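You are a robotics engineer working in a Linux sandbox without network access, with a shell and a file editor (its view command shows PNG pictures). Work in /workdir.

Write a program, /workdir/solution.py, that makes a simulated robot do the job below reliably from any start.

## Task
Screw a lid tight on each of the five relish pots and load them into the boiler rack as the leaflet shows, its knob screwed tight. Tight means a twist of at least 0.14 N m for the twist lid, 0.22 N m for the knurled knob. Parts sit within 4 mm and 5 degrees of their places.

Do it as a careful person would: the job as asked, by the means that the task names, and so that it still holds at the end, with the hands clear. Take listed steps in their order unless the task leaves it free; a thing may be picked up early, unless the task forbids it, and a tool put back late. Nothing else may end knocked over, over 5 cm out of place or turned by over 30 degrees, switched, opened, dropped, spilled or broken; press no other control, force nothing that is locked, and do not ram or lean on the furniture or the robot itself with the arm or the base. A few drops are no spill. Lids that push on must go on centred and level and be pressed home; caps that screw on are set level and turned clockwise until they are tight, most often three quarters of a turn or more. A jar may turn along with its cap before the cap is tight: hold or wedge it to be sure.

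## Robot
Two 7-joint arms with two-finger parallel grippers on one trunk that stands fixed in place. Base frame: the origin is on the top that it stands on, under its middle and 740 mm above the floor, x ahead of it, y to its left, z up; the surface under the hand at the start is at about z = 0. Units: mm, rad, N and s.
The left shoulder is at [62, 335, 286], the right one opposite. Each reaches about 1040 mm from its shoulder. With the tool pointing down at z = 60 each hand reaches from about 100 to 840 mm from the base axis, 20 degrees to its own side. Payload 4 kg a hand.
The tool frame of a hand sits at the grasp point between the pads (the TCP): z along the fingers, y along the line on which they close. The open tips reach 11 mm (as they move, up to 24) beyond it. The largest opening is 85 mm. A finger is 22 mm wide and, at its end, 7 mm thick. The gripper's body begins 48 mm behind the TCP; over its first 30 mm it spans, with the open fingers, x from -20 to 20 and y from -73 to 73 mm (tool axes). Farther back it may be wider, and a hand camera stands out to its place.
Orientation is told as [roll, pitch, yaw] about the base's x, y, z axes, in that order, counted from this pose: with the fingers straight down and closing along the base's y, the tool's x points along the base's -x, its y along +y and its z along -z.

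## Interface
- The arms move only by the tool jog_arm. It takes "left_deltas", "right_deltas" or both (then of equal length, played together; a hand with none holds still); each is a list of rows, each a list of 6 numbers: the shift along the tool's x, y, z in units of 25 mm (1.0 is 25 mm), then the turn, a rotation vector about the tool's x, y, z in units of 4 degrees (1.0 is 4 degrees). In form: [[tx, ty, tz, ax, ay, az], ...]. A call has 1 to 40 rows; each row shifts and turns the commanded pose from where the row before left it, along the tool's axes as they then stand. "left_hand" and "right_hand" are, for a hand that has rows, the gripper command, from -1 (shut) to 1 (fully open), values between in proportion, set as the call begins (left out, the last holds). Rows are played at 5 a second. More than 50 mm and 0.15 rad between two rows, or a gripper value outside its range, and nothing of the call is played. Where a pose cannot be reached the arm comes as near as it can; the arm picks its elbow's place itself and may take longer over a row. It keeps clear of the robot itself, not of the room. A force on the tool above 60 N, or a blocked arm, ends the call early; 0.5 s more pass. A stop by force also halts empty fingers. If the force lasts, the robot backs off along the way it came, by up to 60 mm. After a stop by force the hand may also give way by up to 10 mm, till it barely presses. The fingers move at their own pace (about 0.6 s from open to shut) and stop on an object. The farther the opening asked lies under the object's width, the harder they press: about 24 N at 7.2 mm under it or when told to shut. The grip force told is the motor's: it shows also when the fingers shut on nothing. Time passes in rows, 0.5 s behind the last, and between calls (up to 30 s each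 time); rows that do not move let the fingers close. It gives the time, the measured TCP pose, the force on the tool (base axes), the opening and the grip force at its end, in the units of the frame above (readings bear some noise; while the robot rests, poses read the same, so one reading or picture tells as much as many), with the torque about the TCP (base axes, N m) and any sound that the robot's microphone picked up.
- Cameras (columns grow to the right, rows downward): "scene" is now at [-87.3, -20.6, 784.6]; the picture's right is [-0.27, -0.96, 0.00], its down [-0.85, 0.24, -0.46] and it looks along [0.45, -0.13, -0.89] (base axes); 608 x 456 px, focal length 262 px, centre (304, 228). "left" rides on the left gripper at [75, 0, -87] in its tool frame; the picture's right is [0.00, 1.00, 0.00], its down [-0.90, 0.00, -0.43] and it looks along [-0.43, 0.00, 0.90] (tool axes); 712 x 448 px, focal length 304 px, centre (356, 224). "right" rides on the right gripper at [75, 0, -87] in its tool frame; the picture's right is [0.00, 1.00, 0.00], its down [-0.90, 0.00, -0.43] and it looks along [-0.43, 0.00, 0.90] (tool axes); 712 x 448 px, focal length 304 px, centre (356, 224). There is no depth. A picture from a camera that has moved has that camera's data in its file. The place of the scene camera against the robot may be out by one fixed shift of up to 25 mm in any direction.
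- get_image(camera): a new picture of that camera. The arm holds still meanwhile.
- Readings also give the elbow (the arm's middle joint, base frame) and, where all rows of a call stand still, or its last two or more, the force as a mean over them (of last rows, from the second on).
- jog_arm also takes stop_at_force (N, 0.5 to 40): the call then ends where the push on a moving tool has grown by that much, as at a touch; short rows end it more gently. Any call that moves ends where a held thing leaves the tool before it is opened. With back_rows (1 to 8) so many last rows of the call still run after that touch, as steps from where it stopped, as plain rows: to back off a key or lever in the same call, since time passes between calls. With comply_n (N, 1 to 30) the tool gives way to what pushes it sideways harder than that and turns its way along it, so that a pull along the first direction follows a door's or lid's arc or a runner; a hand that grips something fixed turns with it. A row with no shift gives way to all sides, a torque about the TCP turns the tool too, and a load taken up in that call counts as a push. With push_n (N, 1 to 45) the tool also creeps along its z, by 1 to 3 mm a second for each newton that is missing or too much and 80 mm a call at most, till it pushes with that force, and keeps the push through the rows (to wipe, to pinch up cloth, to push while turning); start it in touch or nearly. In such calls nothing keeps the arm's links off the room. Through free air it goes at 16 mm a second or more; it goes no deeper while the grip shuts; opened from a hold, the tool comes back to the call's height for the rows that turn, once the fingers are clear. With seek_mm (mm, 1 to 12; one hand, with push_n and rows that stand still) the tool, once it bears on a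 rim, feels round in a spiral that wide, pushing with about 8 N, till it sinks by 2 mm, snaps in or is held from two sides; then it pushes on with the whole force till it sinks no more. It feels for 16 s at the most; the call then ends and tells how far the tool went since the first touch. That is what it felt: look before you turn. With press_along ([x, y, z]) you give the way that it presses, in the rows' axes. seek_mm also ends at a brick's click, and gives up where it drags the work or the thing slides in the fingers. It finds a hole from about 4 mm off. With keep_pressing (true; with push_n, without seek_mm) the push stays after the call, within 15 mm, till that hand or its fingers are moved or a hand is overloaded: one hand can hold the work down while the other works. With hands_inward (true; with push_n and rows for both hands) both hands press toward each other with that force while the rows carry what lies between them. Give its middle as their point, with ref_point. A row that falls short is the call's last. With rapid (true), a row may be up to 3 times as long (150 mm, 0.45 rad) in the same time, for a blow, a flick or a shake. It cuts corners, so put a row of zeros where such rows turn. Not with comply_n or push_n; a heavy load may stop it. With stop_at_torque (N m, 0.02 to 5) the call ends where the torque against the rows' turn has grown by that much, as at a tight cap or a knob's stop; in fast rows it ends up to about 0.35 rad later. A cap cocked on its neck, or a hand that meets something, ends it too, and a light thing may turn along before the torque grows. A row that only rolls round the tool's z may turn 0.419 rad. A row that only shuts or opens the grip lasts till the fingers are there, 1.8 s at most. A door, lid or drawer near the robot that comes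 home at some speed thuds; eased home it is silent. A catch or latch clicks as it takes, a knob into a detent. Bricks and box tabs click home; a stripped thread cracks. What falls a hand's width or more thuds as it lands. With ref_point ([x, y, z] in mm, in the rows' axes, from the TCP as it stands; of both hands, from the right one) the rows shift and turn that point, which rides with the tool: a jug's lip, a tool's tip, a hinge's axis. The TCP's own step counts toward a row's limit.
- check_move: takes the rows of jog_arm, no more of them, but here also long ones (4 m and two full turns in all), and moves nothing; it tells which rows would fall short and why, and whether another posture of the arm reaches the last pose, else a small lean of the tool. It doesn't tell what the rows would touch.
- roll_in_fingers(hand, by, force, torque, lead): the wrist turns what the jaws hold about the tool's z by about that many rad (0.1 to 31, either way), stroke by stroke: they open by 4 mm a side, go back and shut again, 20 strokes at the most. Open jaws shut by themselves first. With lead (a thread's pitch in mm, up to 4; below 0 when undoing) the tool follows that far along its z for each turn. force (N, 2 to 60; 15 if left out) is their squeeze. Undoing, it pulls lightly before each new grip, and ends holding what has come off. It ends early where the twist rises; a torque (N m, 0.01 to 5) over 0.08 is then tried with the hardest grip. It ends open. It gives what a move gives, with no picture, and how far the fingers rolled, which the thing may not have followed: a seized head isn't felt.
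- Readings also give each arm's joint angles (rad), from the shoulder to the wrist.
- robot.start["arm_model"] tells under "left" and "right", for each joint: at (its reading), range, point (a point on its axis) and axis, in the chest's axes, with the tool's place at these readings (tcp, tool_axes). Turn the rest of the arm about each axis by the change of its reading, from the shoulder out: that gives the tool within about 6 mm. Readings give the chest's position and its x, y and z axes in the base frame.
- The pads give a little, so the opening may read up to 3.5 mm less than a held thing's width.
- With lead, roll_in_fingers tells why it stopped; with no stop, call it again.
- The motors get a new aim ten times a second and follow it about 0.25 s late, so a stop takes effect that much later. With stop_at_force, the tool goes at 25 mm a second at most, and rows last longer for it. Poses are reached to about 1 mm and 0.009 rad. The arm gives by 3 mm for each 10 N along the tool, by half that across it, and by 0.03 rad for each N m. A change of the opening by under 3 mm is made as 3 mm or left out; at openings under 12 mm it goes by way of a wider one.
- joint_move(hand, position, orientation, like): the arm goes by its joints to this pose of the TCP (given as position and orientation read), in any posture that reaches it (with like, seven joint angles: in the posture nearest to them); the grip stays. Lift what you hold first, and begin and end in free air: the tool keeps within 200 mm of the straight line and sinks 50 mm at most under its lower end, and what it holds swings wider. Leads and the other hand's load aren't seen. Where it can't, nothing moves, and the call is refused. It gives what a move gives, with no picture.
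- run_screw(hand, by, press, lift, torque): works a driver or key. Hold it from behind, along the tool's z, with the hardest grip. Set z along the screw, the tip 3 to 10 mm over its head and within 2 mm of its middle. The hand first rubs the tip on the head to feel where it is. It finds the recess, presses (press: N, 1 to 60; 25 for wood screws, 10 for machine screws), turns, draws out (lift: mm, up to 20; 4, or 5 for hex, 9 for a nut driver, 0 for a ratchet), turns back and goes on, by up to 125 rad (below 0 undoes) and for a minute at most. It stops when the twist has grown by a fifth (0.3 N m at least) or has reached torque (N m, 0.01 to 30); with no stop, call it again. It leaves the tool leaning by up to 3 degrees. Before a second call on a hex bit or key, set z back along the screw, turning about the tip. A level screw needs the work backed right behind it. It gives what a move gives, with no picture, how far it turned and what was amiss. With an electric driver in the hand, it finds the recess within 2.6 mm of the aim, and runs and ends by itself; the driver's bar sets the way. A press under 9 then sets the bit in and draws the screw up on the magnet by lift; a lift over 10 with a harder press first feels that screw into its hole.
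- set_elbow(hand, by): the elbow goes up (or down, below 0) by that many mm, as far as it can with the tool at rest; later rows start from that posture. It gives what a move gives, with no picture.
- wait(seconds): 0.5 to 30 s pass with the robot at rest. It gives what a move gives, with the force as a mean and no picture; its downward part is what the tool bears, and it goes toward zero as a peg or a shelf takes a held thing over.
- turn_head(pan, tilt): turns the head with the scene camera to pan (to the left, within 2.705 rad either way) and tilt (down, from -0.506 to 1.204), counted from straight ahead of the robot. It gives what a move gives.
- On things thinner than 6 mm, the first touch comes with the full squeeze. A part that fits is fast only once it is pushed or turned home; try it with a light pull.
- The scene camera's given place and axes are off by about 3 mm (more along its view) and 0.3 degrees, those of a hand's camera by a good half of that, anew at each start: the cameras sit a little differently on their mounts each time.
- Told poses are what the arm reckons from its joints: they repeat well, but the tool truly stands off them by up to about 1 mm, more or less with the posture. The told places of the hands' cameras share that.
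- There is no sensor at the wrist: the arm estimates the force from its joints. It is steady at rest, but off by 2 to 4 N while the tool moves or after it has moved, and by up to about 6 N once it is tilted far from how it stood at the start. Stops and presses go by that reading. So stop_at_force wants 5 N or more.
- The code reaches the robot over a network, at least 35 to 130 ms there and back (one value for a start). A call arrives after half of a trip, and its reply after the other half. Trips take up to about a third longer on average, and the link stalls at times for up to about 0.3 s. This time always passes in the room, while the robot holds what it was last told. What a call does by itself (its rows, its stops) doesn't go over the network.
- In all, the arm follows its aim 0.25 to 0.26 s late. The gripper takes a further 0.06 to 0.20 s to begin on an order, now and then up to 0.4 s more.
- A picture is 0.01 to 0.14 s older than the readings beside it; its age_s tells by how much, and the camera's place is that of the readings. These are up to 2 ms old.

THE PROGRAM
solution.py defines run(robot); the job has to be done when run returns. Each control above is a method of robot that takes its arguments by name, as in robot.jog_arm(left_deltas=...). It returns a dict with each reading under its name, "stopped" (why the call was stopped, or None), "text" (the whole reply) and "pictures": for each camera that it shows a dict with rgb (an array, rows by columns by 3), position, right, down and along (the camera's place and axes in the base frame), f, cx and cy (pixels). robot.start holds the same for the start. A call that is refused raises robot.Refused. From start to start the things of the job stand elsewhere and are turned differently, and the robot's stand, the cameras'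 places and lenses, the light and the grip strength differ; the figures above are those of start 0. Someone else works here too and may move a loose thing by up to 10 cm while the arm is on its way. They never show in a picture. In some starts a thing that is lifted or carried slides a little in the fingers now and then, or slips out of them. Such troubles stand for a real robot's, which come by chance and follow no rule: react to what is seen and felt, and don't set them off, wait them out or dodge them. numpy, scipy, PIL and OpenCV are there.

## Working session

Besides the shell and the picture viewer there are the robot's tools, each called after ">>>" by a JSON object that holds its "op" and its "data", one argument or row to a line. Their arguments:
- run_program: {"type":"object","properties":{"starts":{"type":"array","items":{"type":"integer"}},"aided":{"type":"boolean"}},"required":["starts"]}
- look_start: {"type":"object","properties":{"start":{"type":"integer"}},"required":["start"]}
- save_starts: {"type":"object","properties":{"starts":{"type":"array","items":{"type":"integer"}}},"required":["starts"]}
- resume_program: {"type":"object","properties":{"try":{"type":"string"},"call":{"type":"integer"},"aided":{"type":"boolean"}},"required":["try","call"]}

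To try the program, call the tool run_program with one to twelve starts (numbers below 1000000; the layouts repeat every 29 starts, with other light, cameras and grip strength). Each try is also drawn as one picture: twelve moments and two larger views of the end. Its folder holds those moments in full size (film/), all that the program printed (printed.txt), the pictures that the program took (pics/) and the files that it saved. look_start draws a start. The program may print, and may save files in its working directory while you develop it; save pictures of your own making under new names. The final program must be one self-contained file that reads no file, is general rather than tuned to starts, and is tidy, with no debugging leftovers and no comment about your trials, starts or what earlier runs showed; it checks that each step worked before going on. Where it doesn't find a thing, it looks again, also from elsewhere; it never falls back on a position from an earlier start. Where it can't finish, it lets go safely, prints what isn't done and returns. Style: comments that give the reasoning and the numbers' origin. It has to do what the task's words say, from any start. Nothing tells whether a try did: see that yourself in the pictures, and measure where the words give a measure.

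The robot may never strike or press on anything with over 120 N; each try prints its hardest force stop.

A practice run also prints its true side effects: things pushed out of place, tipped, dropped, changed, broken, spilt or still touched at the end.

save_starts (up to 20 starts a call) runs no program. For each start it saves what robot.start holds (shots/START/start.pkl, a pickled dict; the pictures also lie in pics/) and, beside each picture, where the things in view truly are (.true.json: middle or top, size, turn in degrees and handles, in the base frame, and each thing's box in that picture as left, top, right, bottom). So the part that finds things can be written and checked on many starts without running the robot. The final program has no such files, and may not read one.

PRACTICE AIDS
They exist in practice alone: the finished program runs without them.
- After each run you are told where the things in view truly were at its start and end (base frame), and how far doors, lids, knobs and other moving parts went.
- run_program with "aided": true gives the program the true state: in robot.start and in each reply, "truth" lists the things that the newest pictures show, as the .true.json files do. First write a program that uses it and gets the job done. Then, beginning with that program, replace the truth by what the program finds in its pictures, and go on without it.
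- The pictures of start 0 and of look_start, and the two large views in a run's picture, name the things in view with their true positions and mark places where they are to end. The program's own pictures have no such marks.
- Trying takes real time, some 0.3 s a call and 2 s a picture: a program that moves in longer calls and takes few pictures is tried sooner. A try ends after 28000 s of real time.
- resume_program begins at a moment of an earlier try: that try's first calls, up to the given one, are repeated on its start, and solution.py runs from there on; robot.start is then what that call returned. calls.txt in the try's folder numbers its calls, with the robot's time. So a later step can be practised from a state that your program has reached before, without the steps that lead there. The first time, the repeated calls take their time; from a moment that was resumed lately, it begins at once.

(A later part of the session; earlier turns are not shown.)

```bash
cd /workdir && cat src/2_eyes.py
```

```text
# ---------------------------------------------------------------------------- outlines

@dataclass(frozen=True, eq=False)
class Rim:
    """Points along an upright wall that has this colour on its inside.

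    Points and outward normals are complex numbers, x + iy, in the thing's own frame. Where the
    wall faces the camera its outline is its bottom edge, elsewhere its top edge.
    """
    colour: str
    points: np.ndarray
    normals: np.ndarray
    bottom: object
    top: object
    depth: float = 20.0   # how far inside the wall the colour is sure


def round_rim(colour, radius, bottom, top, count, middles=(0,), depth=20.0):
    """The rim of a cylinder; a radius below zero stands for a bore."""
    spokes = np.exp(2j * pi * np.arange(count) / count)
    points = np.concatenate([middle + abs(radius) * spokes for middle in middles])
    return Rim(colour, points, np.tile(np.sign(radius) * spokes, len(middles)), bottom, top, depth)


# For each kind its rims, and the least mean contrast that tells it from a chance likeness. Radii
# and heights are those at which the colours' edges show in close pictures. The relish is seen
# through the pot's mouth: the glass bounds it on the near side, its own level on the far side.
OUTLINES = {
    RACK: ([round_rim("grey", 94, 0, 4, 90)], 0.45),
    DISC: ([round_rim("blue", 67.5, 1.5, 2.7, 60)], 0.45),
    DIVIDER: ([round_rim("blue", radius, 19, 29, 12, RING_ORBIT * np.exp(1j * FIFTH * np.arange(5)), depth=1.0)
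               for radius in (30.5, -28.5)], 0.08),
    POT: ([round_rim("relish", 21.1, 68, 63, 36)], 0.42),
    LID: ([round_rim("gold", 25.8, -0.7, 9, 36)], 0.3),
    KNOB: ([round_rim("black", 17, 27, 28.5, 32)], 0.45),
    CLOSED_POT: ([round_rim("gold", 25.8, 58.6, 68.3, 36)], 0.3),
}
KNOB_SHANK = round_rim("black", 12, 0, 0, 32)   # shows under the head when the knob is held
# The rack's holes lie on four circles, each with a hole in each of the five straight rows.
HOLES = round_rim("dark", 2.5, PLATE_TOP, PLATE_TOP, 4, [
    radius * np.exp(2j * pi * n / count)
    for radius, count in ((30, 10), (46, 15), (62, 20), (78, 25)) for n in range(count)])

# The ways in which a place (x, y, z, angle) may be free, each scaled to shift an outline by a mm.
SLIDES, RISES, TURNS = [[1, 0, 0, 0], [0, 1, 0, 0]], [[0, 0, 1, 0]], [[0, 0, 0, 1 / RING_ORBIT]]


def joint_rims(things):
    """The rims of all these things as one outline, about the first one's foot."""
    return [replace(rim, points=complex(*(thing.foot - things[0].foot)[:2]) + rim.points * np.exp(1j * thing.angle),
                    normals=rim.normals * np.exp(1j * thing.angle),
                    bottom=rim.bottom + thing.foot[2], top=rim.top + thing.foot[2])
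            for thing in things for rim in OUTLINES[thing.kind][0]]


def hull(thing, margin=3.0):
    """Points whose hull encloses the thing; of a post or hub only as much as of the part under it."""
    radius, top = thing.kind.solids[0]
    return thing.foot + np.vstack([circle(radius + margin, z, 20) for z in (0, top + margin)])


def finger_hulls(opening):
    """The pads and the links behind them, in tool axes, as the hand camera shows them."""
    tip, face = tip_reach(opening), opening / 2
    pad = (face - 1, tip + 1), (face + 8, tip + 1), (face + 16, tip - 6), (face - 1, tip - 40), (face + 16, tip - 40)
    link = (face - 4, tip - 36), (face + 33, tip - 44), (4, -56), (face + 36, -75), (4, -75)
    return [np.array([(x, side * y, z) for x in (-half, half) for y, z in corners])
            for corners, half in ((pad, 12), (link, 20)) for side in (1, -1)]


class Leaflet:
    """The leaflet on its stand: a wedge, given by the middle of its lower edge and the way it leans."""
    HALF_WIDTH, DEPTH, HEIGHT, LEAN = 210.0, 193.0, 265.0, radians(30)

    def __init__(self, front, angle):
        self.front, self.back, self.along = front, heading(angle), heading(angle + pi / 2)

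    @classmethod
    def rims(cls):
        """Its lower edge, and the lower half of its sides, which have the table behind them."""
        across, up = np.linspace(-1, 1, 12) * (cls.HALF_WIDTH - 15), np.linspace(15, 140, 6)
        sides = [Rim("paper", up * tan(cls.LEAN) + side * cls.HALF_WIDTH, np.full(6, side), up, up)
                 for side in (1j, -1j)]
        return [Rim("paper", 1j * across, np.full(12, -1 + 0j), 0, 0), *sides]

    def hull(self):
        profile = (-3, 0), (self.DEPTH, 0), (self.HEIGHT * tan(self.LEAN), self.HEIGHT + 5)
        return np.array([self.front + side * (self.HALF_WIDTH + 5) * self.along + back * self.back + z * UP
                         for side in (1, -1) for back, z in profile])

    def distance(self, points):
        offsets = points - self.front
        behind, beside = offsets @ self.back, np.abs(offsets @ self.along) - self.HALF_WIDTH
        across = np.maximum(behind - self.DEPTH, offsets[:, 2] * sin(self.LEAN) - behind * cos(self.LEAN))
        outside = np.where((beside > 0) & (across > 0), np.hypot(beside, across), np.maximum(beside, across))
        return np.maximum(outside, offsets[:, 2] - self.HEIGHT)


class Table:
    """The table's top, which lies square to the robot."""

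    def __init__(self, low, high):
        self.low, self.high = low, high
        self.edges = [(heading(0), high[0]), (heading(pi / 2), high[1]),
                      (heading(pi), -low[0]), (heading(-pi / 2), -low[1])]

    def grid(self, step, margin):
        axes = [np.arange(low + margin, high - margin, step) for low, high in zip(self.low, self.high)]
        return np.stack(np.meshgrid(*axes, 0.0, indexing="ij"), axis=-1).reshape(-1, 3)


# ---------------------------------------------------------------------------- pictures

def ramp(values, low, high):
    return np.clip((values - low) / (high - low), 0, 1)


def lattice(counts):
    return np.array(list(product(*(range(-count, count + 1) for count in counts))), float)


class Picture:
    """A picture with its geometry, and maps of how much each pixel looks like each material."""

    def __init__(self, shot, tints):
        """tints counts the yellowish tints in all of this camera's pictures; this one is added."""
        self.position = np.array(shot["position"], float)
        self.axes = np.array([shot["right"], shot["down"], shot["along"]], float)
        self.focal, self.centre = shot["f"], np.array([shot["cx"], shot["cy"]]) - 0.5
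        # The ratios of red and blue to green do not change with the light's strength, and a
        # camera's cast only shifts their logarithms. The table has the commonest yellowish tint.
        red, green, blue = cv2.split(np.log(cv2.GaussianBlur(np.float32(shot["rgb"]), (0, 0), 0.7) + 4))
        red, blue, lit = red - green, blue - green, green > np.log(50)
        counts, reds, blues = np.histogram2d(red[lit], blue[lit], tints.shape, ((-0.27, 0.33), (-0.63, -0.23)))
        tints += counts
        row, column = np.unravel_index(cv2.GaussianBlur(tints, (0, 0), 1.5).argmax(), tints.shape)
        # Blue, grey, the table and gold lie near one line of tints, at a yellow of -0.9, 0, 1 and 2.
        # Red tells how far off that line a pixel is, and light how much brighter than the table nearby.
        self.yellow = 1 + (float(blues[column:column + 2].mean()) - blue) / 0.4
        self.red = (red - float(reds[row:row + 2].mean())) / 0.4 - 0.25 * (self.yellow - 1)
        table = np.float32(lit & (np.hypot(self.yellow - 1, self.red) < 0.2))
        usual = (green * (table + 1e-3)).sum() / (table + 1e-3).sum()
        self.light = green - (cv2.blur(green * table, (121, 121)) + 0.02 * usual) / (cv2.blur(table, (121, 121)) + 0.02)
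        self.light[green > np.log(250)] *= 3   # what is clipped is brighter than it shows
        self.hidden = np.zeros(green.shape, np.uint8)
        self.maps = {}

    def paint(self, colour):
        yellow, red, light = self.yellow, self.red, self.light
        match colour:
            case "table":
                return ramp(np.hypot(yellow - 1, 2 * red), 0.6, 0.3) * ramp(light, -1.0, -0.7)
            case "paper":
                return 1 - self.paint("table")
            case "gold":   # its highlights are paler, but brighter than the table
                return np.maximum(ramp(yellow, 1.15, 1.6), ramp(light, 0.15, 0.35) * ramp(yellow, 0.4, 0.8))
            case "relish":   # from pale pink in a highlight to deep red
                return 1.3 * np.sqrt(ramp(red, 0.1, 2.4))
            case "blue":
                return ramp(yellow + red, 0.9, -1.2)
            case "grey":
                return ramp(yellow, 0.95, 0.05) * ramp(yellow, -0.7, -0.3) * ramp(red, 0.5, 0.2)
            case "black":   # its top is a dull grey, its sides mirror the table darkly
                return ramp(0.6 * (1 - yellow) - light, 0.4, 1.4) * ramp(yellow, -0.7, -0.3) * ramp(red, 0.5, 0.2)
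            case "dark":   # the divider's blue rings are left out
                return np.where(self.paint("blue") > 0.6, np.nan, -light)

    def project(self, points):
        seen = (points - self.position) @ self.axes.T
        return np.clip(self.centre + self.focal * seen[..., :2] / np.maximum(seen[..., 2:], 1), -30000, 30000)

    def without(self, hulls):
        """The same picture, less what these hulls cover."""
        picture = copy(self)
        picture.hidden, picture.maps = self.hidden.copy(), {}
        for points in hulls:
            if ((points - self.position) @ self.axes[2]).max() > 1:
                cv2.fillConvexPoly(picture.hidden, cv2.convexHull(np.int32(self.project(points))), 1)
        return picture

    def sample(self, colour, points):
        """The colour's strength at rows of points; NaN where they are hidden or out of view."""
        if colour not in self.maps:
            self.maps[colour] = np.float32(np.where(self.hidden, np.nan, self.paint(colour)))
        pixels = np.float32(self.project(points))
        return np.vstack([cv2.remap(self.maps[colour], part, None, cv2.INTER_LINEAR, borderValue=np.nan)
                          for part in np.array_split(pixels, len(pixels) // 30000 + 1)])

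    def contrast(self, rims, places, gap):
        """How much more colour there is just inside the rims than outside, for places (x, y, z, angle)."""
        middles, turns = places[:, :1] + 1j * places[:, 1:2], np.exp(1j * places[:, 3:])
        # An edge is smeared over a pixel or so to each side.
        gap = np.maximum(gap, 1.2 * np.linalg.norm(places[:, :3] - self.position, axis=1, keepdims=True) / self.focal)
        parts = []
        for rim in rims:
            points, normals = middles + rim.points * turns, rim.normals * turns
            facing = ((complex(*self.position[:2]) - points) * normals.conj()).real > 0
            z = places[:, 2:3] + np.where(facing, rim.bottom, rim.top)
            inside, outside = (self.sample(rim.colour, np.dstack([xy.real, xy.imag, z]))
                               for xy in (points - np.minimum(gap, rim.depth) * normals, points + gap * normals))
            parts.append(inside - outside)
        return np.hstack(parts)

    def scores(self, rims, places, gap, in_view=1.0):
        """The mean contrast for each place; less of it counts where less than this share is in view."""
        parts = (self.contrast(rims, part, gap) for part in np.array_split(places, len(places) // 1000 + 1))
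        return np.concatenate([np.nan_to_num(part).mean(axis=1) / np.maximum(np.isfinite(part).mean(axis=1), in_view)
                               for part in parts])

    def likeness(self, kind, place, in_view):
        """The outline's contrast there as a multiple of the least one; none unless this share is in view."""
        rims, least = OUTLINES[kind]
        contrast = self.contrast(rims, place[None], 1.5)
        return np.nanmean(contrast) / least if np.isfinite(contrast).mean() >= in_view else 0.0

    def stands_free(self, thing):
        """Whether the table shows round it. That tells the knob from black parts of the robot."""
        radius, top = thing.kind.solids[0]
        around = self.sample("table", thing.foot + circle(radius + 9, top, 24)[None])
        return np.nan_to_num(around, nan=0.5).mean() > (0.62 if thing.kind is KNOB else 0.2)

    def bare(self, thing):
        """Whether mostly the table shows where the thing's body or hub would be."""
        radius, top = thing.kind.solids[-1]
        body = thing.foot + np.array([circle(0.7 * radius, z, 6) for z in np.linspace(0, top, 4)])
        return np.nan_to_num(self.sample("table", body)).mean() > 0.55


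def fit(pictures, rims, places, step, moves, in_view=1.0):
    """The place where the rims show best: the best of these, refined along the moves in ever finer steps."""
    while True:
        scores = sum(picture.scores(rims, places, 0.75 * step, in_view) for picture in pictures)
        best, step = places[scores.argmax()], step / 2
        if step < 0.1:
            return best
        places = best + step * lattice([2] * len(moves)) @ moves


def fit_near(picture, thing, reach, moves=SLIDES, in_view=1.0):
    """The place where the thing shows best, within that reach of where it is thought to be."""
    step, moves = min(4.0, reach / 2), moves + TURNS * (thing.kind is DIVIDER)
    places = [*thing.foot, thing.angle] + step * lattice([int(np.ceil(reach / step))] * len(moves)) @ moves
    return fit([picture], OUTLINES[thing.kind][0], places, step, moves, in_view)


def sightings(picture, table, kinds):
    """The things on the table that the picture shows. What one covers cannot be taken for another."""
    found, grid = [], table.grid(5, margin=15)
    grid = grid[np.linalg.norm(grid - picture.position, axis=1) < 1200]   # beyond, the knob is under 9 pixels wide
    for kind in kinds:
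        rims, least = OUTLINES[kind]
        radius, top = kind.solids[-1]
        coloured = np.nan_to_num(picture.sample(rims[0].colour, grid[:, None] + circle(0.7 * radius, top, 3)))
        angles = np.radians(np.arange(0, 72, 4)) if kind is DIVIDER else [0.0]
        places = np.array([(*foot, angle) for foot in grid[coloured.max(axis=1) > 0.5] for angle in angles])
        if not len(places):
            continue
        scores = picture.scores(rims, places, 4.0)
        for _ in range(kind.count + 5):
            if scores.max() < least / 2.5:
                break
            first = places[scores.argmax()]
            scores[np.hypot(*(places - first)[:, :2].T) < 1.7 * kind.radius] = 0
            place = fit_near(picture, Thing(kind, first[:3], first[3]), 4)
            thing = Thing(kind, place[:3], place[3], blur=np.linalg.norm(place[:3] - picture.position) / 100)
            if picture.likeness(kind, place, 0.85) > 1 and picture.stands_free(thing) and not picture.bare(thing):
                found.append(thing)
                picture = picture.without([hull(thing, margin=-3.0)])
    return found


HEAD_PANS = (-0.6, 0.6, 0.0)   # together these views cover the table


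class Eyes:
    """Takes the pictures, and keeps the room's list of things in line with them."""

    def __init__(self, link, room):
        self.link, self.room = link, room
        self.sought = KINDS
        self.refuted = []   # what was seen from afar but not from close by
        self.tints = defaultdict(lambda: np.zeros((60, 40)))
        self.shifts = defaultdict(lambda: np.zeros(3))   # each camera's true place less the told one

    def take(self, camera):
        picture = Picture(self.link.call("get_image", camera=camera)["pictures"][camera], self.tints[camera])
        return picture.without([self.room.leaflet.hull()] if self.room.leaflet else [])

    def from_head(self, pan):
        self.link.call("turn_head", pan=pan, tilt=1.15)
        picture = self.take("scene")
        picture.position += self.shifts["scene"]
        # The black fingertips would pass for the knob.
        box = np.array(list(product((-45, 45), (-95, 95), (-130, 40))))
        return picture.without([arm.at + box @ arm.axes.T for arm in self.room.arms])

    def from_hand(self, arm):
        picture = self.take(arm.name)
        picture.position += self.shifts[arm.name] @ picture.axes
        picture.hidden[-25:] = 1   # the palm
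        return picture.without([arm.at + points @ arm.axes.T for points in finger_hulls(arm.width)])

    # ------------------------------------------------------------------ the first survey

    def map_room(self, from_head, from_hands):
        """Find the table, the leaflet and the things, and how far the head camera's told place is out."""
        for _ in range(2):
            self.room.table = self.find_table(from_head + from_hands)
            self.room.leaflet = self.find_leaflet(from_head + from_hands)
            far, near = ([picture.without([self.room.leaflet.hull()]) for picture in pictures]
                         for pictures in (from_head, from_hands))
            if not self.shifts["scene"].any():
                self.shifts["scene"] = self.head_shift(far, near)
                for picture in from_head:
                    picture.position += self.shifts["scene"]
        for picture in far + near:
            self.update(picture)

    @staticmethod
    def find_table(pictures):
        """The largest yellow patch; its neighbours are of other colours."""
        xs, ys = np.arange(-700, 1500, 10.0), np.arange(-1200, 1200, 10.0)
        plane = np.stack(np.meshgrid(xs, ys, 0.0, indexing="ij"), axis=-1)[:, :, 0]
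        yellow = np.any([picture.sample("table", plane) > 0.7 for picture in pictures], axis=0)
        count, patches, sizes, _ = cv2.connectedComponentsWithStats(
            cv2.morphologyEx(np.uint8(yellow), cv2.MORPH_OPEN, np.ones((5, 5))))
        if count < 2:
            raise Trouble("no table in sight")
        top = patches == 1 + sizes[1:, cv2.CC_STAT_AREA].argmax()
        xs, ys = (axis[lengths > 0.25 * lengths.max()] for axis, lengths in ((xs, top.sum(1)), (ys, top.sum(0))))
        return Table((xs[0], ys[0]), (xs[-1], ys[-1]))

    def find_leaflet(self, pictures):
        table = self.room.table
        places = np.array([(*foot, angle) for foot in table.grid(24, 60) for angle in np.arange(54) * 2 * pi / 54])
        # Its stand is on the table too, which rules out the table's own edges.
        backs = places[:, :2] + Leaflet.DEPTH * np.column_stack([np.cos(places[:, 3]), np.sin(places[:, 3])])
        places = places[((backs > table.low) & (backs < table.high)).all(axis=1)]
        place = fit(pictures, Leaflet.rims(), places, 24, SLIDES + [[0, 0, 0, 1 / Leaflet.HALF_WIDTH]])
        return Leaflet(place[:3], place[3])

    def head_shift(self, from_head, from_hands):
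        """The shift that brings the things in the head's pictures onto those in the hands' pictures."""
        sure = [thing for picture in from_hands for thing in sightings(picture, self.room.table, KINDS)]
        slopes, misses = [], []
        for picture in from_head:
            for thing in sightings(picture, self.room.table, KINDS):
                ray = thing.foot + UP * thing.kind.solids[0][1] - picture.position
                for twin in sure:
                    if twin.kind is thing.kind and apart(twin.foot, thing.foot) < 50:
                        slopes += [[1, 0, -ray[0] / ray[2]], [0, 1, -ray[1] / ray[2]]]
                        misses += list((twin.foot - thing.foot)[:2])
        slopes = np.reshape(slopes, (-1, 3))
        return least_squares(lambda shift: [*(slopes @ shift - misses), *(shift / 8)], np.zeros(3),
                             loss="soft_l1", f_scale=3).x

    def calibrate(self, arm, pictures, rack):
        """The rack stands at one place on the table, so where it seems to be tells the camera's error."""
        seeming = [fit_near(picture, rack, 8, SLIDES + RISES)[:3] for picture in pictures]
        slopes = [np.hstack([np.eye(3)[:, :2], -picture.axes.T]) for picture in pictures]
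        x, y, *shift = np.linalg.lstsq(np.vstack(slopes), np.hstack(seeming), rcond=None)[0]
        rack.foot = np.array([x, y, 0.0])
        self.shifts[arm.name] += shift

    # ------------------------------------------------------------------ keeping track

    def update(self, picture):
        """Add what is newly in sight, move what has been moved, and forget what is gone."""
        room = self.room
        picture = picture.without(map(hull, room.loaded))
        seen = sightings(picture, room.table, [kind for kind in self.sought if kind is not RACK or not room.loaded])
        room.loose = [old for old in room.loose if old.kind is RACK or not picture.bare(old)
                      or any(apart(new.foot, old.foot) < old.kind.radius for new in room.known(old.kind, seen))]
        for new in seen:
            old = min(room.known(new.kind), key=lambda old: apart(old.foot, new.foot), default=None)
            if not old or (new.kind is not RACK and apart(old.foot, new.foot) > 1.7 * new.kind.radius):
                # A refuted thing counts again only when it shows from close by, within 350 mm.
                ghosts = room.known(new.kind, self.refuted) if new.blur > 3.5 else []
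                if all(apart(new.foot, ghost.foot) > 25 for ghost in ghosts):
                    room.loose.append(new)
            elif new.blur < old.blur or apart(old.foot, new.foot) > new.blur + old.blur:
                old.foot, old.angle, old.blur = new.foot, new.angle, new.blur

    @staticmethod
    def measure(picture, thing, reach=8.0):
        """Fit the thing's place anew, within that reach; False if it does not show there.

        A thing that is expected needs less contrast than a new one: highlights can pale it.
        """
        place = fit_near(picture, thing, reach, in_view=0.4)
        if picture.likeness(thing.kind, place, 0.3) < 0.7:
            return False
        thing.foot, thing.angle, thing.blur = place[:3], place[3], 1.0
        return True

    def confirm(self, picture, thing):
        """Whether the thing shows within 3 mm of its place."""
        twin = copy(thing)
        return self.measure(picture, twin) and apart(twin.foot, thing.foot) < 3

    def measure_rack(self, picture, rack):
        """Fit the rack and what is in it as one piece, which someone may have moved; False if it does not show."""
        stack = [rack, *self.room.loaded]
        rims, moves = joint_rims(stack), SLIDES + TURNS
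        near = [*rack.foot, 0] + 3 * lattice([2, 2, 2]) @ moves
        far = fit_near(picture, rack, 130) * [1, 1, 1, 0] + 3 * lattice([60]) @ TURNS
        places = np.array([fit([picture], rims, first, 3, moves, in_view=0.3) for first in (near, far)])
        # What lies under other parts adds no contrast, so a true fit scores from 0.2 up.
        scores = picture.scores(rims, places, 1.5, in_view=0.3)
        if scores.max() < 0.15:
            return False
        *foot, angle = places[int(scores[1] > 1.3 * scores[0])]
        axis, turn = rack.foot, Rotation.from_rotvec(angle * UP)
        for thing in stack:
            thing.foot, thing.angle = foot + turn.apply(thing.foot - axis), thing.angle + angle
        return True

    @staticmethod
    def find_lid_over(picture, seat):
        """The place of a lid over this ring or leaning out of it, at whatever height; or None."""
        place = fit_near(picture, Thing(LID, seat + UP * 80), 28, SLIDES + RISES, in_view=0.4)
        return place[:3] if picture.likeness(LID, place, 0.3) > 1 else None

    @staticmethod
    def measure_holes(picture, rack):
        """The rack's own angle shows only in its pattern of holes."""
        rack.angle = fit([picture], [HOLES], np.array([(*rack.foot, radians(n)) for n in range(72)]), 1, TURNS)[3]

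    @staticmethod
    def measure_load(picture, arm):
        """Allow for what the load has slid in the fingers; False if it does not show between them."""
        thing, load = arm.carried(), arm.load
        rims = OUTLINES[thing.kind][0] + [KNOB_SHANK] * (thing.kind is KNOB)
        moves = [[*heading(arm.pose.yaw), 0], *RISES, [*arm.axes[:, 1], 0]] + TURNS * (thing.kind is DIVIDER)
        places = np.array([
            fit([picture], rims, [*thing.foot, thing.angle] + spacing * lattice(counts[:len(moves)]) @ moves,
                step, moves, in_view=0.3)
            for counts, spacing, step in (([1, 1, 2, 12], 1, 0.7), ([4, 4, 1, 4], 3, 3))])
        # Along the line of sight a fit scatters by 2 mm, more than the grasp does. So it counts
        # only if it is clearly better than any fit near the place where the thing was grasped.
        stayed, slid = picture.scores(rims, places, 1.5, in_view=0.3)
        *foot, angle = places[int(slid > 1.1 * stayed)]
        if slid > 1.1 * stayed:
            load.offset = arm.axes.T @ (foot - arm.at) * [1, 0, 1]
        load.angle = angle - arm.pose.yaw
        return max(stayed, slid) > 0.25
```

```bash
cd /workdir && cat src/3_room.py && sed -n 1,330p src/4_job.py
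```

```text
# ---------------------------------------------------------------------------- the room

# The head's mast as the hand cameras show it: a round foot, a plate over it and a pole that leans back.
MAST_FOOT = ((0, 0, 50, 42), (0, 0, 40, 92))
MAST = np.array([(x, y, 100, 15) for x in range(-96, 61, 12) for y in (-14, 14)]
                + [(*point, 24) for point in np.linspace((0, 0, 120), (-130, 0, 760), 30)])


def cylinder_gap(spheres, cylinders):
    """The least gap between spheres and cylinders (x, y, radius, top) that stand on the table."""
    if not len(cylinders):
        return np.inf
    cylinders = np.asarray(cylinders, float)
    out = np.linalg.norm(spheres[:, None, :2] - cylinders[:, :2], axis=2) - cylinders[:, 2]
    over = spheres[:, None, 2] - cylinders[:, 3]
    gap = np.where((out > 0) & (over > 0), np.hypot(out, over), np.maximum(out, over))
    return (gap - spheres[:, 3:]).min()


def sphere_gap(a, b):
    return (np.linalg.norm(a[:, None, :3] - b[:, :3], axis=2) - a[:, 3:] - b[:, 3]).min()


class Room:
    """What is known of the surroundings, and the ways through them."""

    def __init__(self, arms):
        self.arms = arms
        self.table = self.leaflet = None
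        self.loose = []    # things on the table, the rack among them
        self.loaded = []   # things in the rack
        self.parked = {}   # the spheres of each arm where it rests

    def rest(self, arm, pose, opening, load=None):
        """Note where this arm keeps still while the other one works."""
        hand, links = arm.spheres(pose, opening, load)
        self.parked[arm] = np.vstack([hand[::3] + [0, 0, 0, 10], links])

    def known(self, kind, things=None):
        return [thing for thing in (self.loose if things is None else things) if thing.kind is kind]

    def gap(self, arm, poses, opening, load=None, ignore=()):
        """The least room that the arm has in these poses, with the other arm parked."""
        bodies = [arm.spheres(pose, opening, load) for pose in poses]
        if any(body is None for body in bodies):
            return -np.inf
        hand, links = (np.vstack(part) for part in zip(*bodies))
        whole = np.vstack([hand, links])
        parts = [(*thing.foot[:2], radius, thing.foot[2] + top)
                 for thing in self.loose + self.loaded
                 if thing not in ignore and not (load and thing is load.thing)
                 for radius, top in thing.kind.solids]
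        bases = [(*other.shoulder[:2], 48, 335) for other in self.arms]
        mast = min(cylinder_gap(hand, MAST_FOOT), sphere_gap(whole, MAST))
        rough = [cylinder_gap(hand, bases), (self.leaflet.distance(whole[:, :3]) - whole[:, 3]).min()]
        rough += [sphere_gap(whole, spheres) for other, spheres in self.parked.items() if other is not arm]
        # The less well a thing's shape and place are known, the more is kept away from it.
        return min(cylinder_gap(hand, parts), mast - 5, min(rough) - 12, self.wall_gap(arm, bodies))

    def from_wall(self, points):
        """The wall stands 15 mm or more behind that edge of the table which lies behind the leaflet."""
        normal, edge = max(self.table.edges, key=lambda edge: edge[0] @ self.leaflet.back)
        return edge + 15 - points[..., :3] @ normal

    def wall_gap(self, arm, bodies):
        """The elbow is 60 mm thick to its side and may stray by 50; an arm that stands nearer leans away."""
        hand, elbows = np.vstack([hand for hand, _ in bodies]), np.array([links[0] for _, links in bodies])
        return min((self.from_wall(hand) - hand[:, 3]).min() - 12,
                   self.from_wall(elbows).min() - min(110, self.from_wall(arm.shoulder) + 8))

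    def exits(self, arm, pose, opening, load):
        """Polar corners over all the parts that the hand gets to from this pose in a straight line.

        It goes straight up, up and towards the shoulder, or up and back along the fingers.
        """
        least = min(self.gap(arm, [pose], opening, load), 4) - 4
        slants = [UP, UP - 0.4 * heading(arm.azimuth(pose.at))]
        slants += [UP - 0.6 * np.sign(pose.lean) * heading(pose.yaw)] if abs(pose.lean) > 0.1 else []
        for shift in [0 * UP] + [rise * slant for rise in (40, 80, 120, 180, 260) for slant in slants]:
            if (self.overhead(arm, pose.moved(shift), opening, load)
                    and self.gap(arm, line(pose, pose.moved(shift), 15.0), opening, load) > least):
                yield arm.polar(pose.moved(shift))

    @staticmethod
    def overhead(arm, pose, opening, load):
        body = arm.spheres(pose, opening, load)
        return body is not None and (body[0][:, 2] - body[0][:, 3]).min() > STUD_TOP + 10

    def way(self, arm, goal, shunned=()):
        """The polar corners of a clear way to the goal, or None. shunned are ways not to take again.

        It crosses over all the parts, since they may have been moved. An A* search picks the
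        crossing, with a wide margin if there is one.
        """
        opening = arm.load.thing.kind.width if arm.load else arm.opening
        first, last = arm.polar(arm.pose), arm.polar(goal)

        def gap(a, b):
            return self.gap(arm, arm.sweep([a, b], 25.0), opening, arm.load)

        def length(a, b):
            return np.linalg.norm((a - b) * [(a[1] + b[1]) / 2, 1, 1, 150, 300])

        starts, ends = (list(self.exits(arm, pose, opening, arm.load)) for pose in (arm.pose, goal))
        between = product(np.linspace(first[0], last[0], 3), (190, 330, 480, 640), (210, 320, 420),
                          {first[3], 0, last[3]}, {first[4], last[4]})
        corners = starts + ends + [corner for corner in np.array(list(between))
                                   if self.overhead(arm, arm.cartesian(corner), opening, arm.load)]
        taken = {(tuple(a), tuple(b)) for way in shunned for a, b in zip(way[1:-2], way[2:-1])}
        rooms = [self.gap(arm, [arm.cartesian(corner)], opening, arm.load) for corner in corners]
        for margin in (15, 0, -8):
            usable = {index for index, room in enumerate(rooms) if room > margin}
            finals = usable & set(range(len(starts), len(starts + ends)))
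            queue = [(0, length(first, corners[index]), [index]) for index in usable if index < len(starts)]
            heapq.heapify(queue)
            for _ in range(400 if finals else 0):
                while queue and queue[0][2][-1] not in usable:
                    heapq.heappop(queue)
                if not queue:
                    break
                _, cost, chain = heapq.heappop(queue)
                here = corners[chain[-1]]
                if len(chain) > 1:
                    before = corners[chain[-2]]
                    if (tuple(before), tuple(here)) in taken or gap(before, here) <= margin:
                        continue
                if chain[-1] in finals:
                    return [first, *(corners[index] for index in chain), last]
                usable.remove(chain[-1])
                for index in usable:
                    further = cost + length(here, corners[index]) + 40
                    heapq.heappush(queue, (further + 1.5 * length(corners[index], last), further, chain + [index]))
        return None

    def free_places(self, thing):
        """Places on the table with room round them for the thing and a hand, and how much room."""
        places = self.table.grid(25, margin=thing.kind.radius + 30)
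        others = [(*other.foot[:2], other.kind.radius) for other in self.loose if other is not thing]
        others = np.array(others + [(*arm.shoulder[:2], 48) for arm in self.arms] + [(10, 0, 65)])
        room = (np.linalg.norm(places[:, None, :2] - others[:, :2], axis=2) - others[:, 2]).min(axis=1)
        room = np.minimum(room, self.leaflet.distance(places)) - thing.kind.radius
        return [(place, space) for place, space in zip(places, room) if space > 20]


# ---------------------------------------------------------------------------- the job

LEANS = np.radians([0, -10, 12, -20, 24, -30, 34, 42, 50, 58, 65])   # tried in turn until a thing is in reach
RACK_LEAN = radians(25)   # with more lean the camera sees little of the rack, so a stopover is better
LOOK_BACK = 130.0   # from so far behind a grasp the hand camera shows the largest part whole
CLEAR = 185.0       # a hand at this height carries any load over the rack's stud
SPARE = 16.0        # the fingers come down so much wider than the thing; in the rack there is room for half
MISREAD = 3.5       # the pads give, so the opening may read so far from a held thing's width
LIFT = 15.0         # a thing leaves and nears the table straight up and down for so far
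LID_STROKE = radians(60)     # the last 24 degrees of the thread, and what the pads give
KNOB_STROKE = radians(225)   # five of the knob's eight flats, so that each grip meets two


@dataclass
class Grasp:
    arm: Arm
    pose: Pose
    merit: float


class Job:
    def __init__(self, robot):
        self.link = Link(robot)
        self.arms = [Arm(self.link, "left"), Arm(self.link, "right")]
        self.room = Room(self.arms)
        self.eyes = Eyes(self.link, self.room)
        self.parking = {}
        self.rack = self.divider = None
        self.surveyed = self.troubled = False
        self.working = self.arms[0]   # the arm that was last sent somewhere
        self.tried = Counter()        # how often each grasp was chosen: a repeat counts against it

    def placed(self, kind):
        return self.room.known(kind, self.room.loaded)

    def to_do(self):
        """The steps that are still due, in the leaflet's order; what the rack and the hand hold decides."""
        load, closed, knob = self.working.load, self.placed(CLOSED_POT), self.placed(KNOB)
        slack = load and load.thing.kind is CLOSED_POT and not load.thing.done
        steps = [(self.troubled, "clearing up", self.recover),
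                 (not self.surveyed, "finding the parts", self.begin),
                 (not self.divider, "setting the divider", self.set_divider),
                 (not (self.divider and self.divider.done), "turning the divider", self.turn_divider),
                 (slack and not load.lean and any(self.meetings(self.working)), "tightening a lid", self.tighten_lid),
                 (load, "seating a pot", self.seat_pot),
                 (len(self.placed(POT) + closed) < POT.count, "fetching the pots", self.fetch_pot),
                 (not all(pot.done for pot in closed), "lifting a pot to tighten its lid", self.lift_out),
                 (len(closed) < POT.count, "setting the lids", self.set_lid),
                 (not self.placed(DISC), "setting the disc", self.set_disc),
                 (not knob, "setting the knob", self.set_knob),
                 (not (knob and knob[0].done), "tightening the knob", self.tighten_knob)]
        return [(name, step) for due, name, step in steps if due]

    # ------------------------------------------------------------------ moving about

    def travel(self, arm, goal):
        """Park the other arm, then take a clear way to the goal."""
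        self.park(self.other(arm))
        self.working = arm
        self.untangle(arm)
        self.take_way(arm, goal)
        if self.untangle(arm):
            self.take_way(arm, goal)

    def untangle(self, arm):
        """Close to its base an arm may turn over, which leaves its joints near their stops. True if it had."""
        if arm.load or not arm.turned_over:
            return False
        try:
            self.take_way(arm, self.aloft(arm, -10))
        except Trouble:
            arm.go(arm.pose.level(Leaflet.HEIGHT + 80))
        arm.unwind(self.aloft(arm, -10))
        return True

    def take_way(self, arm, goal):
        shunned = []
        while len(shunned) < 6 and (way := self.room.way(arm, goal, shunned)):
            poses = arm.sweep(way, 28.0 if arm.load else 40.0)[1:]
            if arm.can_follow(poses):
                # Beside the wall the elbow is checked every few rows.
                rows, stray = (6, 35) if self.room.from_wall(arm.shoulder) < 200 else (len(poses), 90)
                for first in range(0, len(poses), rows):
                    arm.follow(poses[first:first + rows])
                    arm.lift_elbow(stray)
                if np.linalg.norm(arm.at - goal.at) > 4:
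                    arm.go(goal)
                return
            shunned.append(way)
        raise Trouble(f"no clear way for the {arm.name} arm")

    def other(self, arm):
        return self.arms[arm is self.arms[0]]

    def park(self, arm):
        if np.linalg.norm(arm.at - self.parking[arm].at) > 10:
            self.untangle(arm)
            self.take_way(arm, self.parking[arm])

    @staticmethod
    def aloft(arm, outward, distance=380.0, lean=0.0):
        """A pose high over the leaflet, so many degrees to the arm's own side."""
        azimuth = arm.side * radians(outward)
        return Pose(arm.shoulder + distance * heading(azimuth), azimuth, lean).level(400)

    # ------------------------------------------------------------------ finding things

    def look(self, arm):
        """Take a picture with this hand, and check the hold on its load."""
        picture = self.eyes.from_hand(arm)
        if not arm.load:
            return picture
        kind = arm.load.thing.kind
        if abs(arm.width - kind.width) > MISREAD or not self.eyes.measure_load(picture, arm):
            raise Trouble(f"the {kind.name} has slipped in the fingers")
        # The divider hides little: the rack shows through its rings.
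        return picture if kind is DIVIDER else picture.without([hull(arm.carried())])

    def look_at_rack(self, arm):
        picture, expected = self.look(arm), self.rack.foot
        if not self.eyes.measure_rack(picture, self.rack):
            raise Trouble("the rack does not show")
        if apart(self.rack.foot, expected) > 12:
            raise Trouble("the rack has been moved")
        return picture

    def begin(self):
        """Find the table, the leaflet and the parts, and true up the hand cameras on the rack."""
        for arm in self.arms:
            # Straight up first; turned inwards, the hand is then clear of a wall on either side.
            arm.go(arm.pose.level(400))
        for arm in sorted(self.arms, key=lambda arm: arm.side * arm.at[1], reverse=True):
            arm.unwind(self.aloft(arm, -10))
        from_head, from_hands = [self.eyes.from_head(pan) for pan in HEAD_PANS], []
        for arm in self.arms:
            from_hands.append(self.look(arm))
            arm.go(self.aloft(arm, -10, 560, radians(35)))
            from_hands.append(self.look(arm))
            arm.go(self.aloft(arm, -10))
        self.eyes.map_room(from_head, from_hands)
        for arm in self.arms:
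            for outward, distance in ((25, 380), (10, 380), (0, 380), (-10, 400), (-20, 430)):
                self.parking[arm] = self.aloft(arm, outward, distance)
                if self.room.wall_gap(arm, [arm.spheres(self.parking[arm], WIDE_OPEN)]) > 15:
                    break
            self.room.rest(arm, self.parking[arm], WIDE_OPEN)
        self.search({kind: kind.count for kind in KINDS})
        if not self.room.known(RACK):
            raise Trouble("no rack in sight")
        self.rack = self.room.known(RACK)[0]
        for arm in self.arms:
            self.true_up(arm)
        self.surveyed = True

    def search(self, wanted):
        """Look from further places until so many loose parts of each kind are known."""
        def complete():
            return all(len(self.room.known(kind)) >= count for kind, count in wanted.items())

        for pan in HEAD_PANS:
            if self.surveyed and not complete():
                self.eyes.update(self.eyes.from_head(pan))
        for (distance, lean), outward, arm in product(((420, 0), (600, 25), (280, 0), (760, 45)),
                                                      (-40, 30, -10, -75), self.arms):
            if complete():
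                return
            pose = self.aloft(arm, outward, distance, radians(lean)).level(330)
            if self.room.gap(arm, [pose], WIDE_OPEN) > 10 and self.room.way(arm, pose):
                self.travel(arm, pose)
                self.eyes.update(self.look(arm))
        self.eyes.refuted = []

    def true_up(self, arm):
        """Look at the rack from two opposite sides: the camera's own error changes sign between them."""
        pictures = []
        for _ in range(6):
            pose = Pose(self.rack.foot + UP * 175, arm.azimuth(self.rack.foot) + radians(80 if pictures else -80))
            if self.room.gap(arm, [pose], WIDE_OPEN) < 10:
                return
            self.travel(arm, pose)
            picture = self.look(arm)
            self.eyes.update(picture)
            if not self.eyes.measure_rack(picture, self.rack) or apart(self.rack.foot, pose.at) > 12:
                pictures = []
            elif pictures:
                return self.eyes.calibrate(arm, [*pictures, picture], self.rack)
            else:
                pictures = [picture]
        raise Trouble("could not measure the rack")

    # ------------------------------------------------------------------ picking up and putting down

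    def room_at(self, arm, thing, pose):
        """The least gap as the open fingers come up to the thing along their own line."""
        poses = [pose.back(by) for by in (0, 15, 30, 55, 90)]
        return self.room.gap(arm, poses, thing.kind.width + SPARE, ignore=[thing])

    def grasp(self, arm, thing, foot, lean):
        """The best grasp with this lean on the thing at that place, or None."""
        grasps = []
        for twist in range(-105, 106, 15):
            pose = holding(thing.kind, foot, arm.azimuth(foot) + radians(twist), lean)
            if arm.joints(pose):
                gap = min(self.room_at(arm, thing, pose),
                          self.room.gap(arm, [pose.back(LOOK_BACK)], WIDE_OPEN, ignore=[thing]) - 4)
                # Room beyond 14 mm is no gain; twist, lean and a long reach all cost accuracy.
                cost = abs(twist) * (0.04 + 0.1 * abs(lean)) + 15 * abs(lean) + 0.01 * apart(foot, arm.shoulder)
                if gap > 2:
                    grasps.append(Grasp(arm, pose, min(gap, 14) - cost))
        for grasp in sorted(grasps, key=lambda grasp: -grasp.merit):
            load = Load(thing, grasp.pose.axes.T @ (foot - grasp.pose.at), lean, 0.0)
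            if any(True for _ in self.room.exits(arm, grasp.pose.raised(LIFT), thing.kind.width, load)):
                return grasp
        return None

    def plan(self, thing, serves):
        """The thing, a grasp for it, and a stopover if that hand cannot take it straight in; or None.

        serves(arm, lean) tells whether a hand that holds it so can put it into the rack.
        """
        def key(grasp):
            return thing, grasp.arm, grasp.pose.lean

        def direct(grasp):
            return bool(abs(grasp.pose.lean) < RACK_LEAN and serves(grasp.arm, grasp.pose.lean))

        def worth(grasp):
            return grasp.merit + 40 * direct(grasp) + 2 * (grasp.arm is self.working) - 5 * self.tried[key(grasp)]

        grasps = []
        for arm in self.arms:
            found = (self.grasp(arm, thing, thing.foot, lean) for lean in LEANS)
            grasps += islice(filter(None, found), 3)
        takers = [arm for arm in self.arms if serves(arm, 0.0)]
        for grasp in sorted(grasps, key=worth, reverse=True):
            if not self.room.way(grasp.arm, grasp.pose.back(LOOK_BACK)):
                continue
            stopover = None if direct(grasp) else self.resting_place(thing, grasp.arm, grasp.pose.lean, takers)
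            if stopover or serves(grasp.arm, grasp.pose.lean):
                self.tried[key(grasp)] += 1
                return thing, grasp, stopover
        return None

    def resting_place(self, thing, arm, lean, takers):
        """A free place and yaw where this hand can set the thing down and one of the takers take it."""
        def cost(entry):
            place, space = entry
            cramped = max(0.0, 350 - apart(place, arm.shoulder))
            return apart(place, thing.foot) + apart(place, self.rack.foot) - 4 * min(space, 60) + 3 * cramped

        def well_in_reach(taker, place):
            return 300 < apart(place, taker.shoulder) < 650

        for place, _ in sorted(self.room.free_places(thing), key=cost):
            if any(well_in_reach(taker, place) for taker in takers):
                giving = self.grasp(arm, thing, place, lean)
                if giving and any(self.grasp(taker, thing, place, 0.0) for taker in takers):
                    return place, giving.pose.yaw
        return None

    def fetch(self, kind, serves):
        """Get a thing of that kind into a hand that can put it into the rack; returns that hand."""
        near = self.rack.foot
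        for _ in range(8):
            self.search({kind: 1})
            things = sorted(self.room.known(kind), key=lambda thing: apart(thing.foot, near))
            plan = next(filter(None, (self.plan(thing, serves) for thing in things)), None)
            if not plan:
                # They may be likenesses seen from afar: the next try looks for others.
                self.refute(things)
                raise Trouble(f"no {kind.name} {'can be brought to the rack' if things else 'is in sight'}")
            thing, grasp, stopover = plan
            if not self.pick(grasp, thing):
                near = thing.foot
            elif stopover:
                self.put_down(grasp.arm, *stopover)
                near = stopover[0]
            else:
                return grasp.arm
        raise Trouble(f"could not get hold of a {kind.name}")

    def refute(self, things):
        self.room.loose = [thing for thing in self.room.loose if thing not in things]
        self.eyes.refuted += things

    def pick(self, grasp, thing):
        """Look, grasp and lift. False if the thing was not where it was thought to be."""
        arm, kind, expected = grasp.arm, thing.kind, thing.foot
        arm.opening = WIDE_OPEN
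        self.travel(arm, grasp.pose.back(LOOK_BACK))
        picture = self.look(arm)
        self.eyes.update(picture)
        if apart(thing.foot, expected) > 20:
            return False
        if thing not in self.room.loose or not self.eyes.measure(picture, thing):
            self.refute([thing])
            return False
        pose = holding(kind, thing.foot, grasp.pose.yaw, grasp.pose.lean)
        if self.room_at(arm, thing, pose) < 1:
            return False
        # One more look with the tips just over it, since someone may have moved it meanwhile.
        arm.opening = kind.width + SPARE
        short = min((kind.height - kind.tips + 14) / cos(pose.lean), 60)
        arm.go(pose.back(LOOK_BACK - 30), pose.back(short), within=0.8)
        if not (self.eyes.confirm(self.look(arm), thing) and self.take_hold(arm, thing, pose)):
            arm.opening = kind.width + SPARE
            arm.follow([arm.pose] * 2)
            arm.go(pose.back(90))
            return False
        self.room.loose.remove(thing)
        arm.go(pose.raised(LIFT), step=6)
        return True

    @staticmethod
    def take_hold(arm, thing, pose):
        """Feel the way to the grasp and shut the fingers; False if they meet something or miss the thing."""
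        # The force estimate jumps now and then, so a touch counts only if it comes again.
        if arm.feel(pose, 3.5) and arm.feel(pose):
            return False
        arm.grip(0)
        if abs(arm.width - thing.kind.width) > MISREAD:
            return False
        # The pads have drawn it to the middle between them.
        arm.load = Load(thing, arm.axes.T @ (thing.foot - arm.at) * [1, 0, 1], pose.lean, thing.angle - pose.yaw)
        return True

    def put_down(self, arm, place, yaw):
        self.travel(arm, arm.pose_for(place + UP * (LIFT + 5), yaw))
        self.eyes.measure_load(self.eyes.from_hand(arm), arm)
        for _ in range(3):
```

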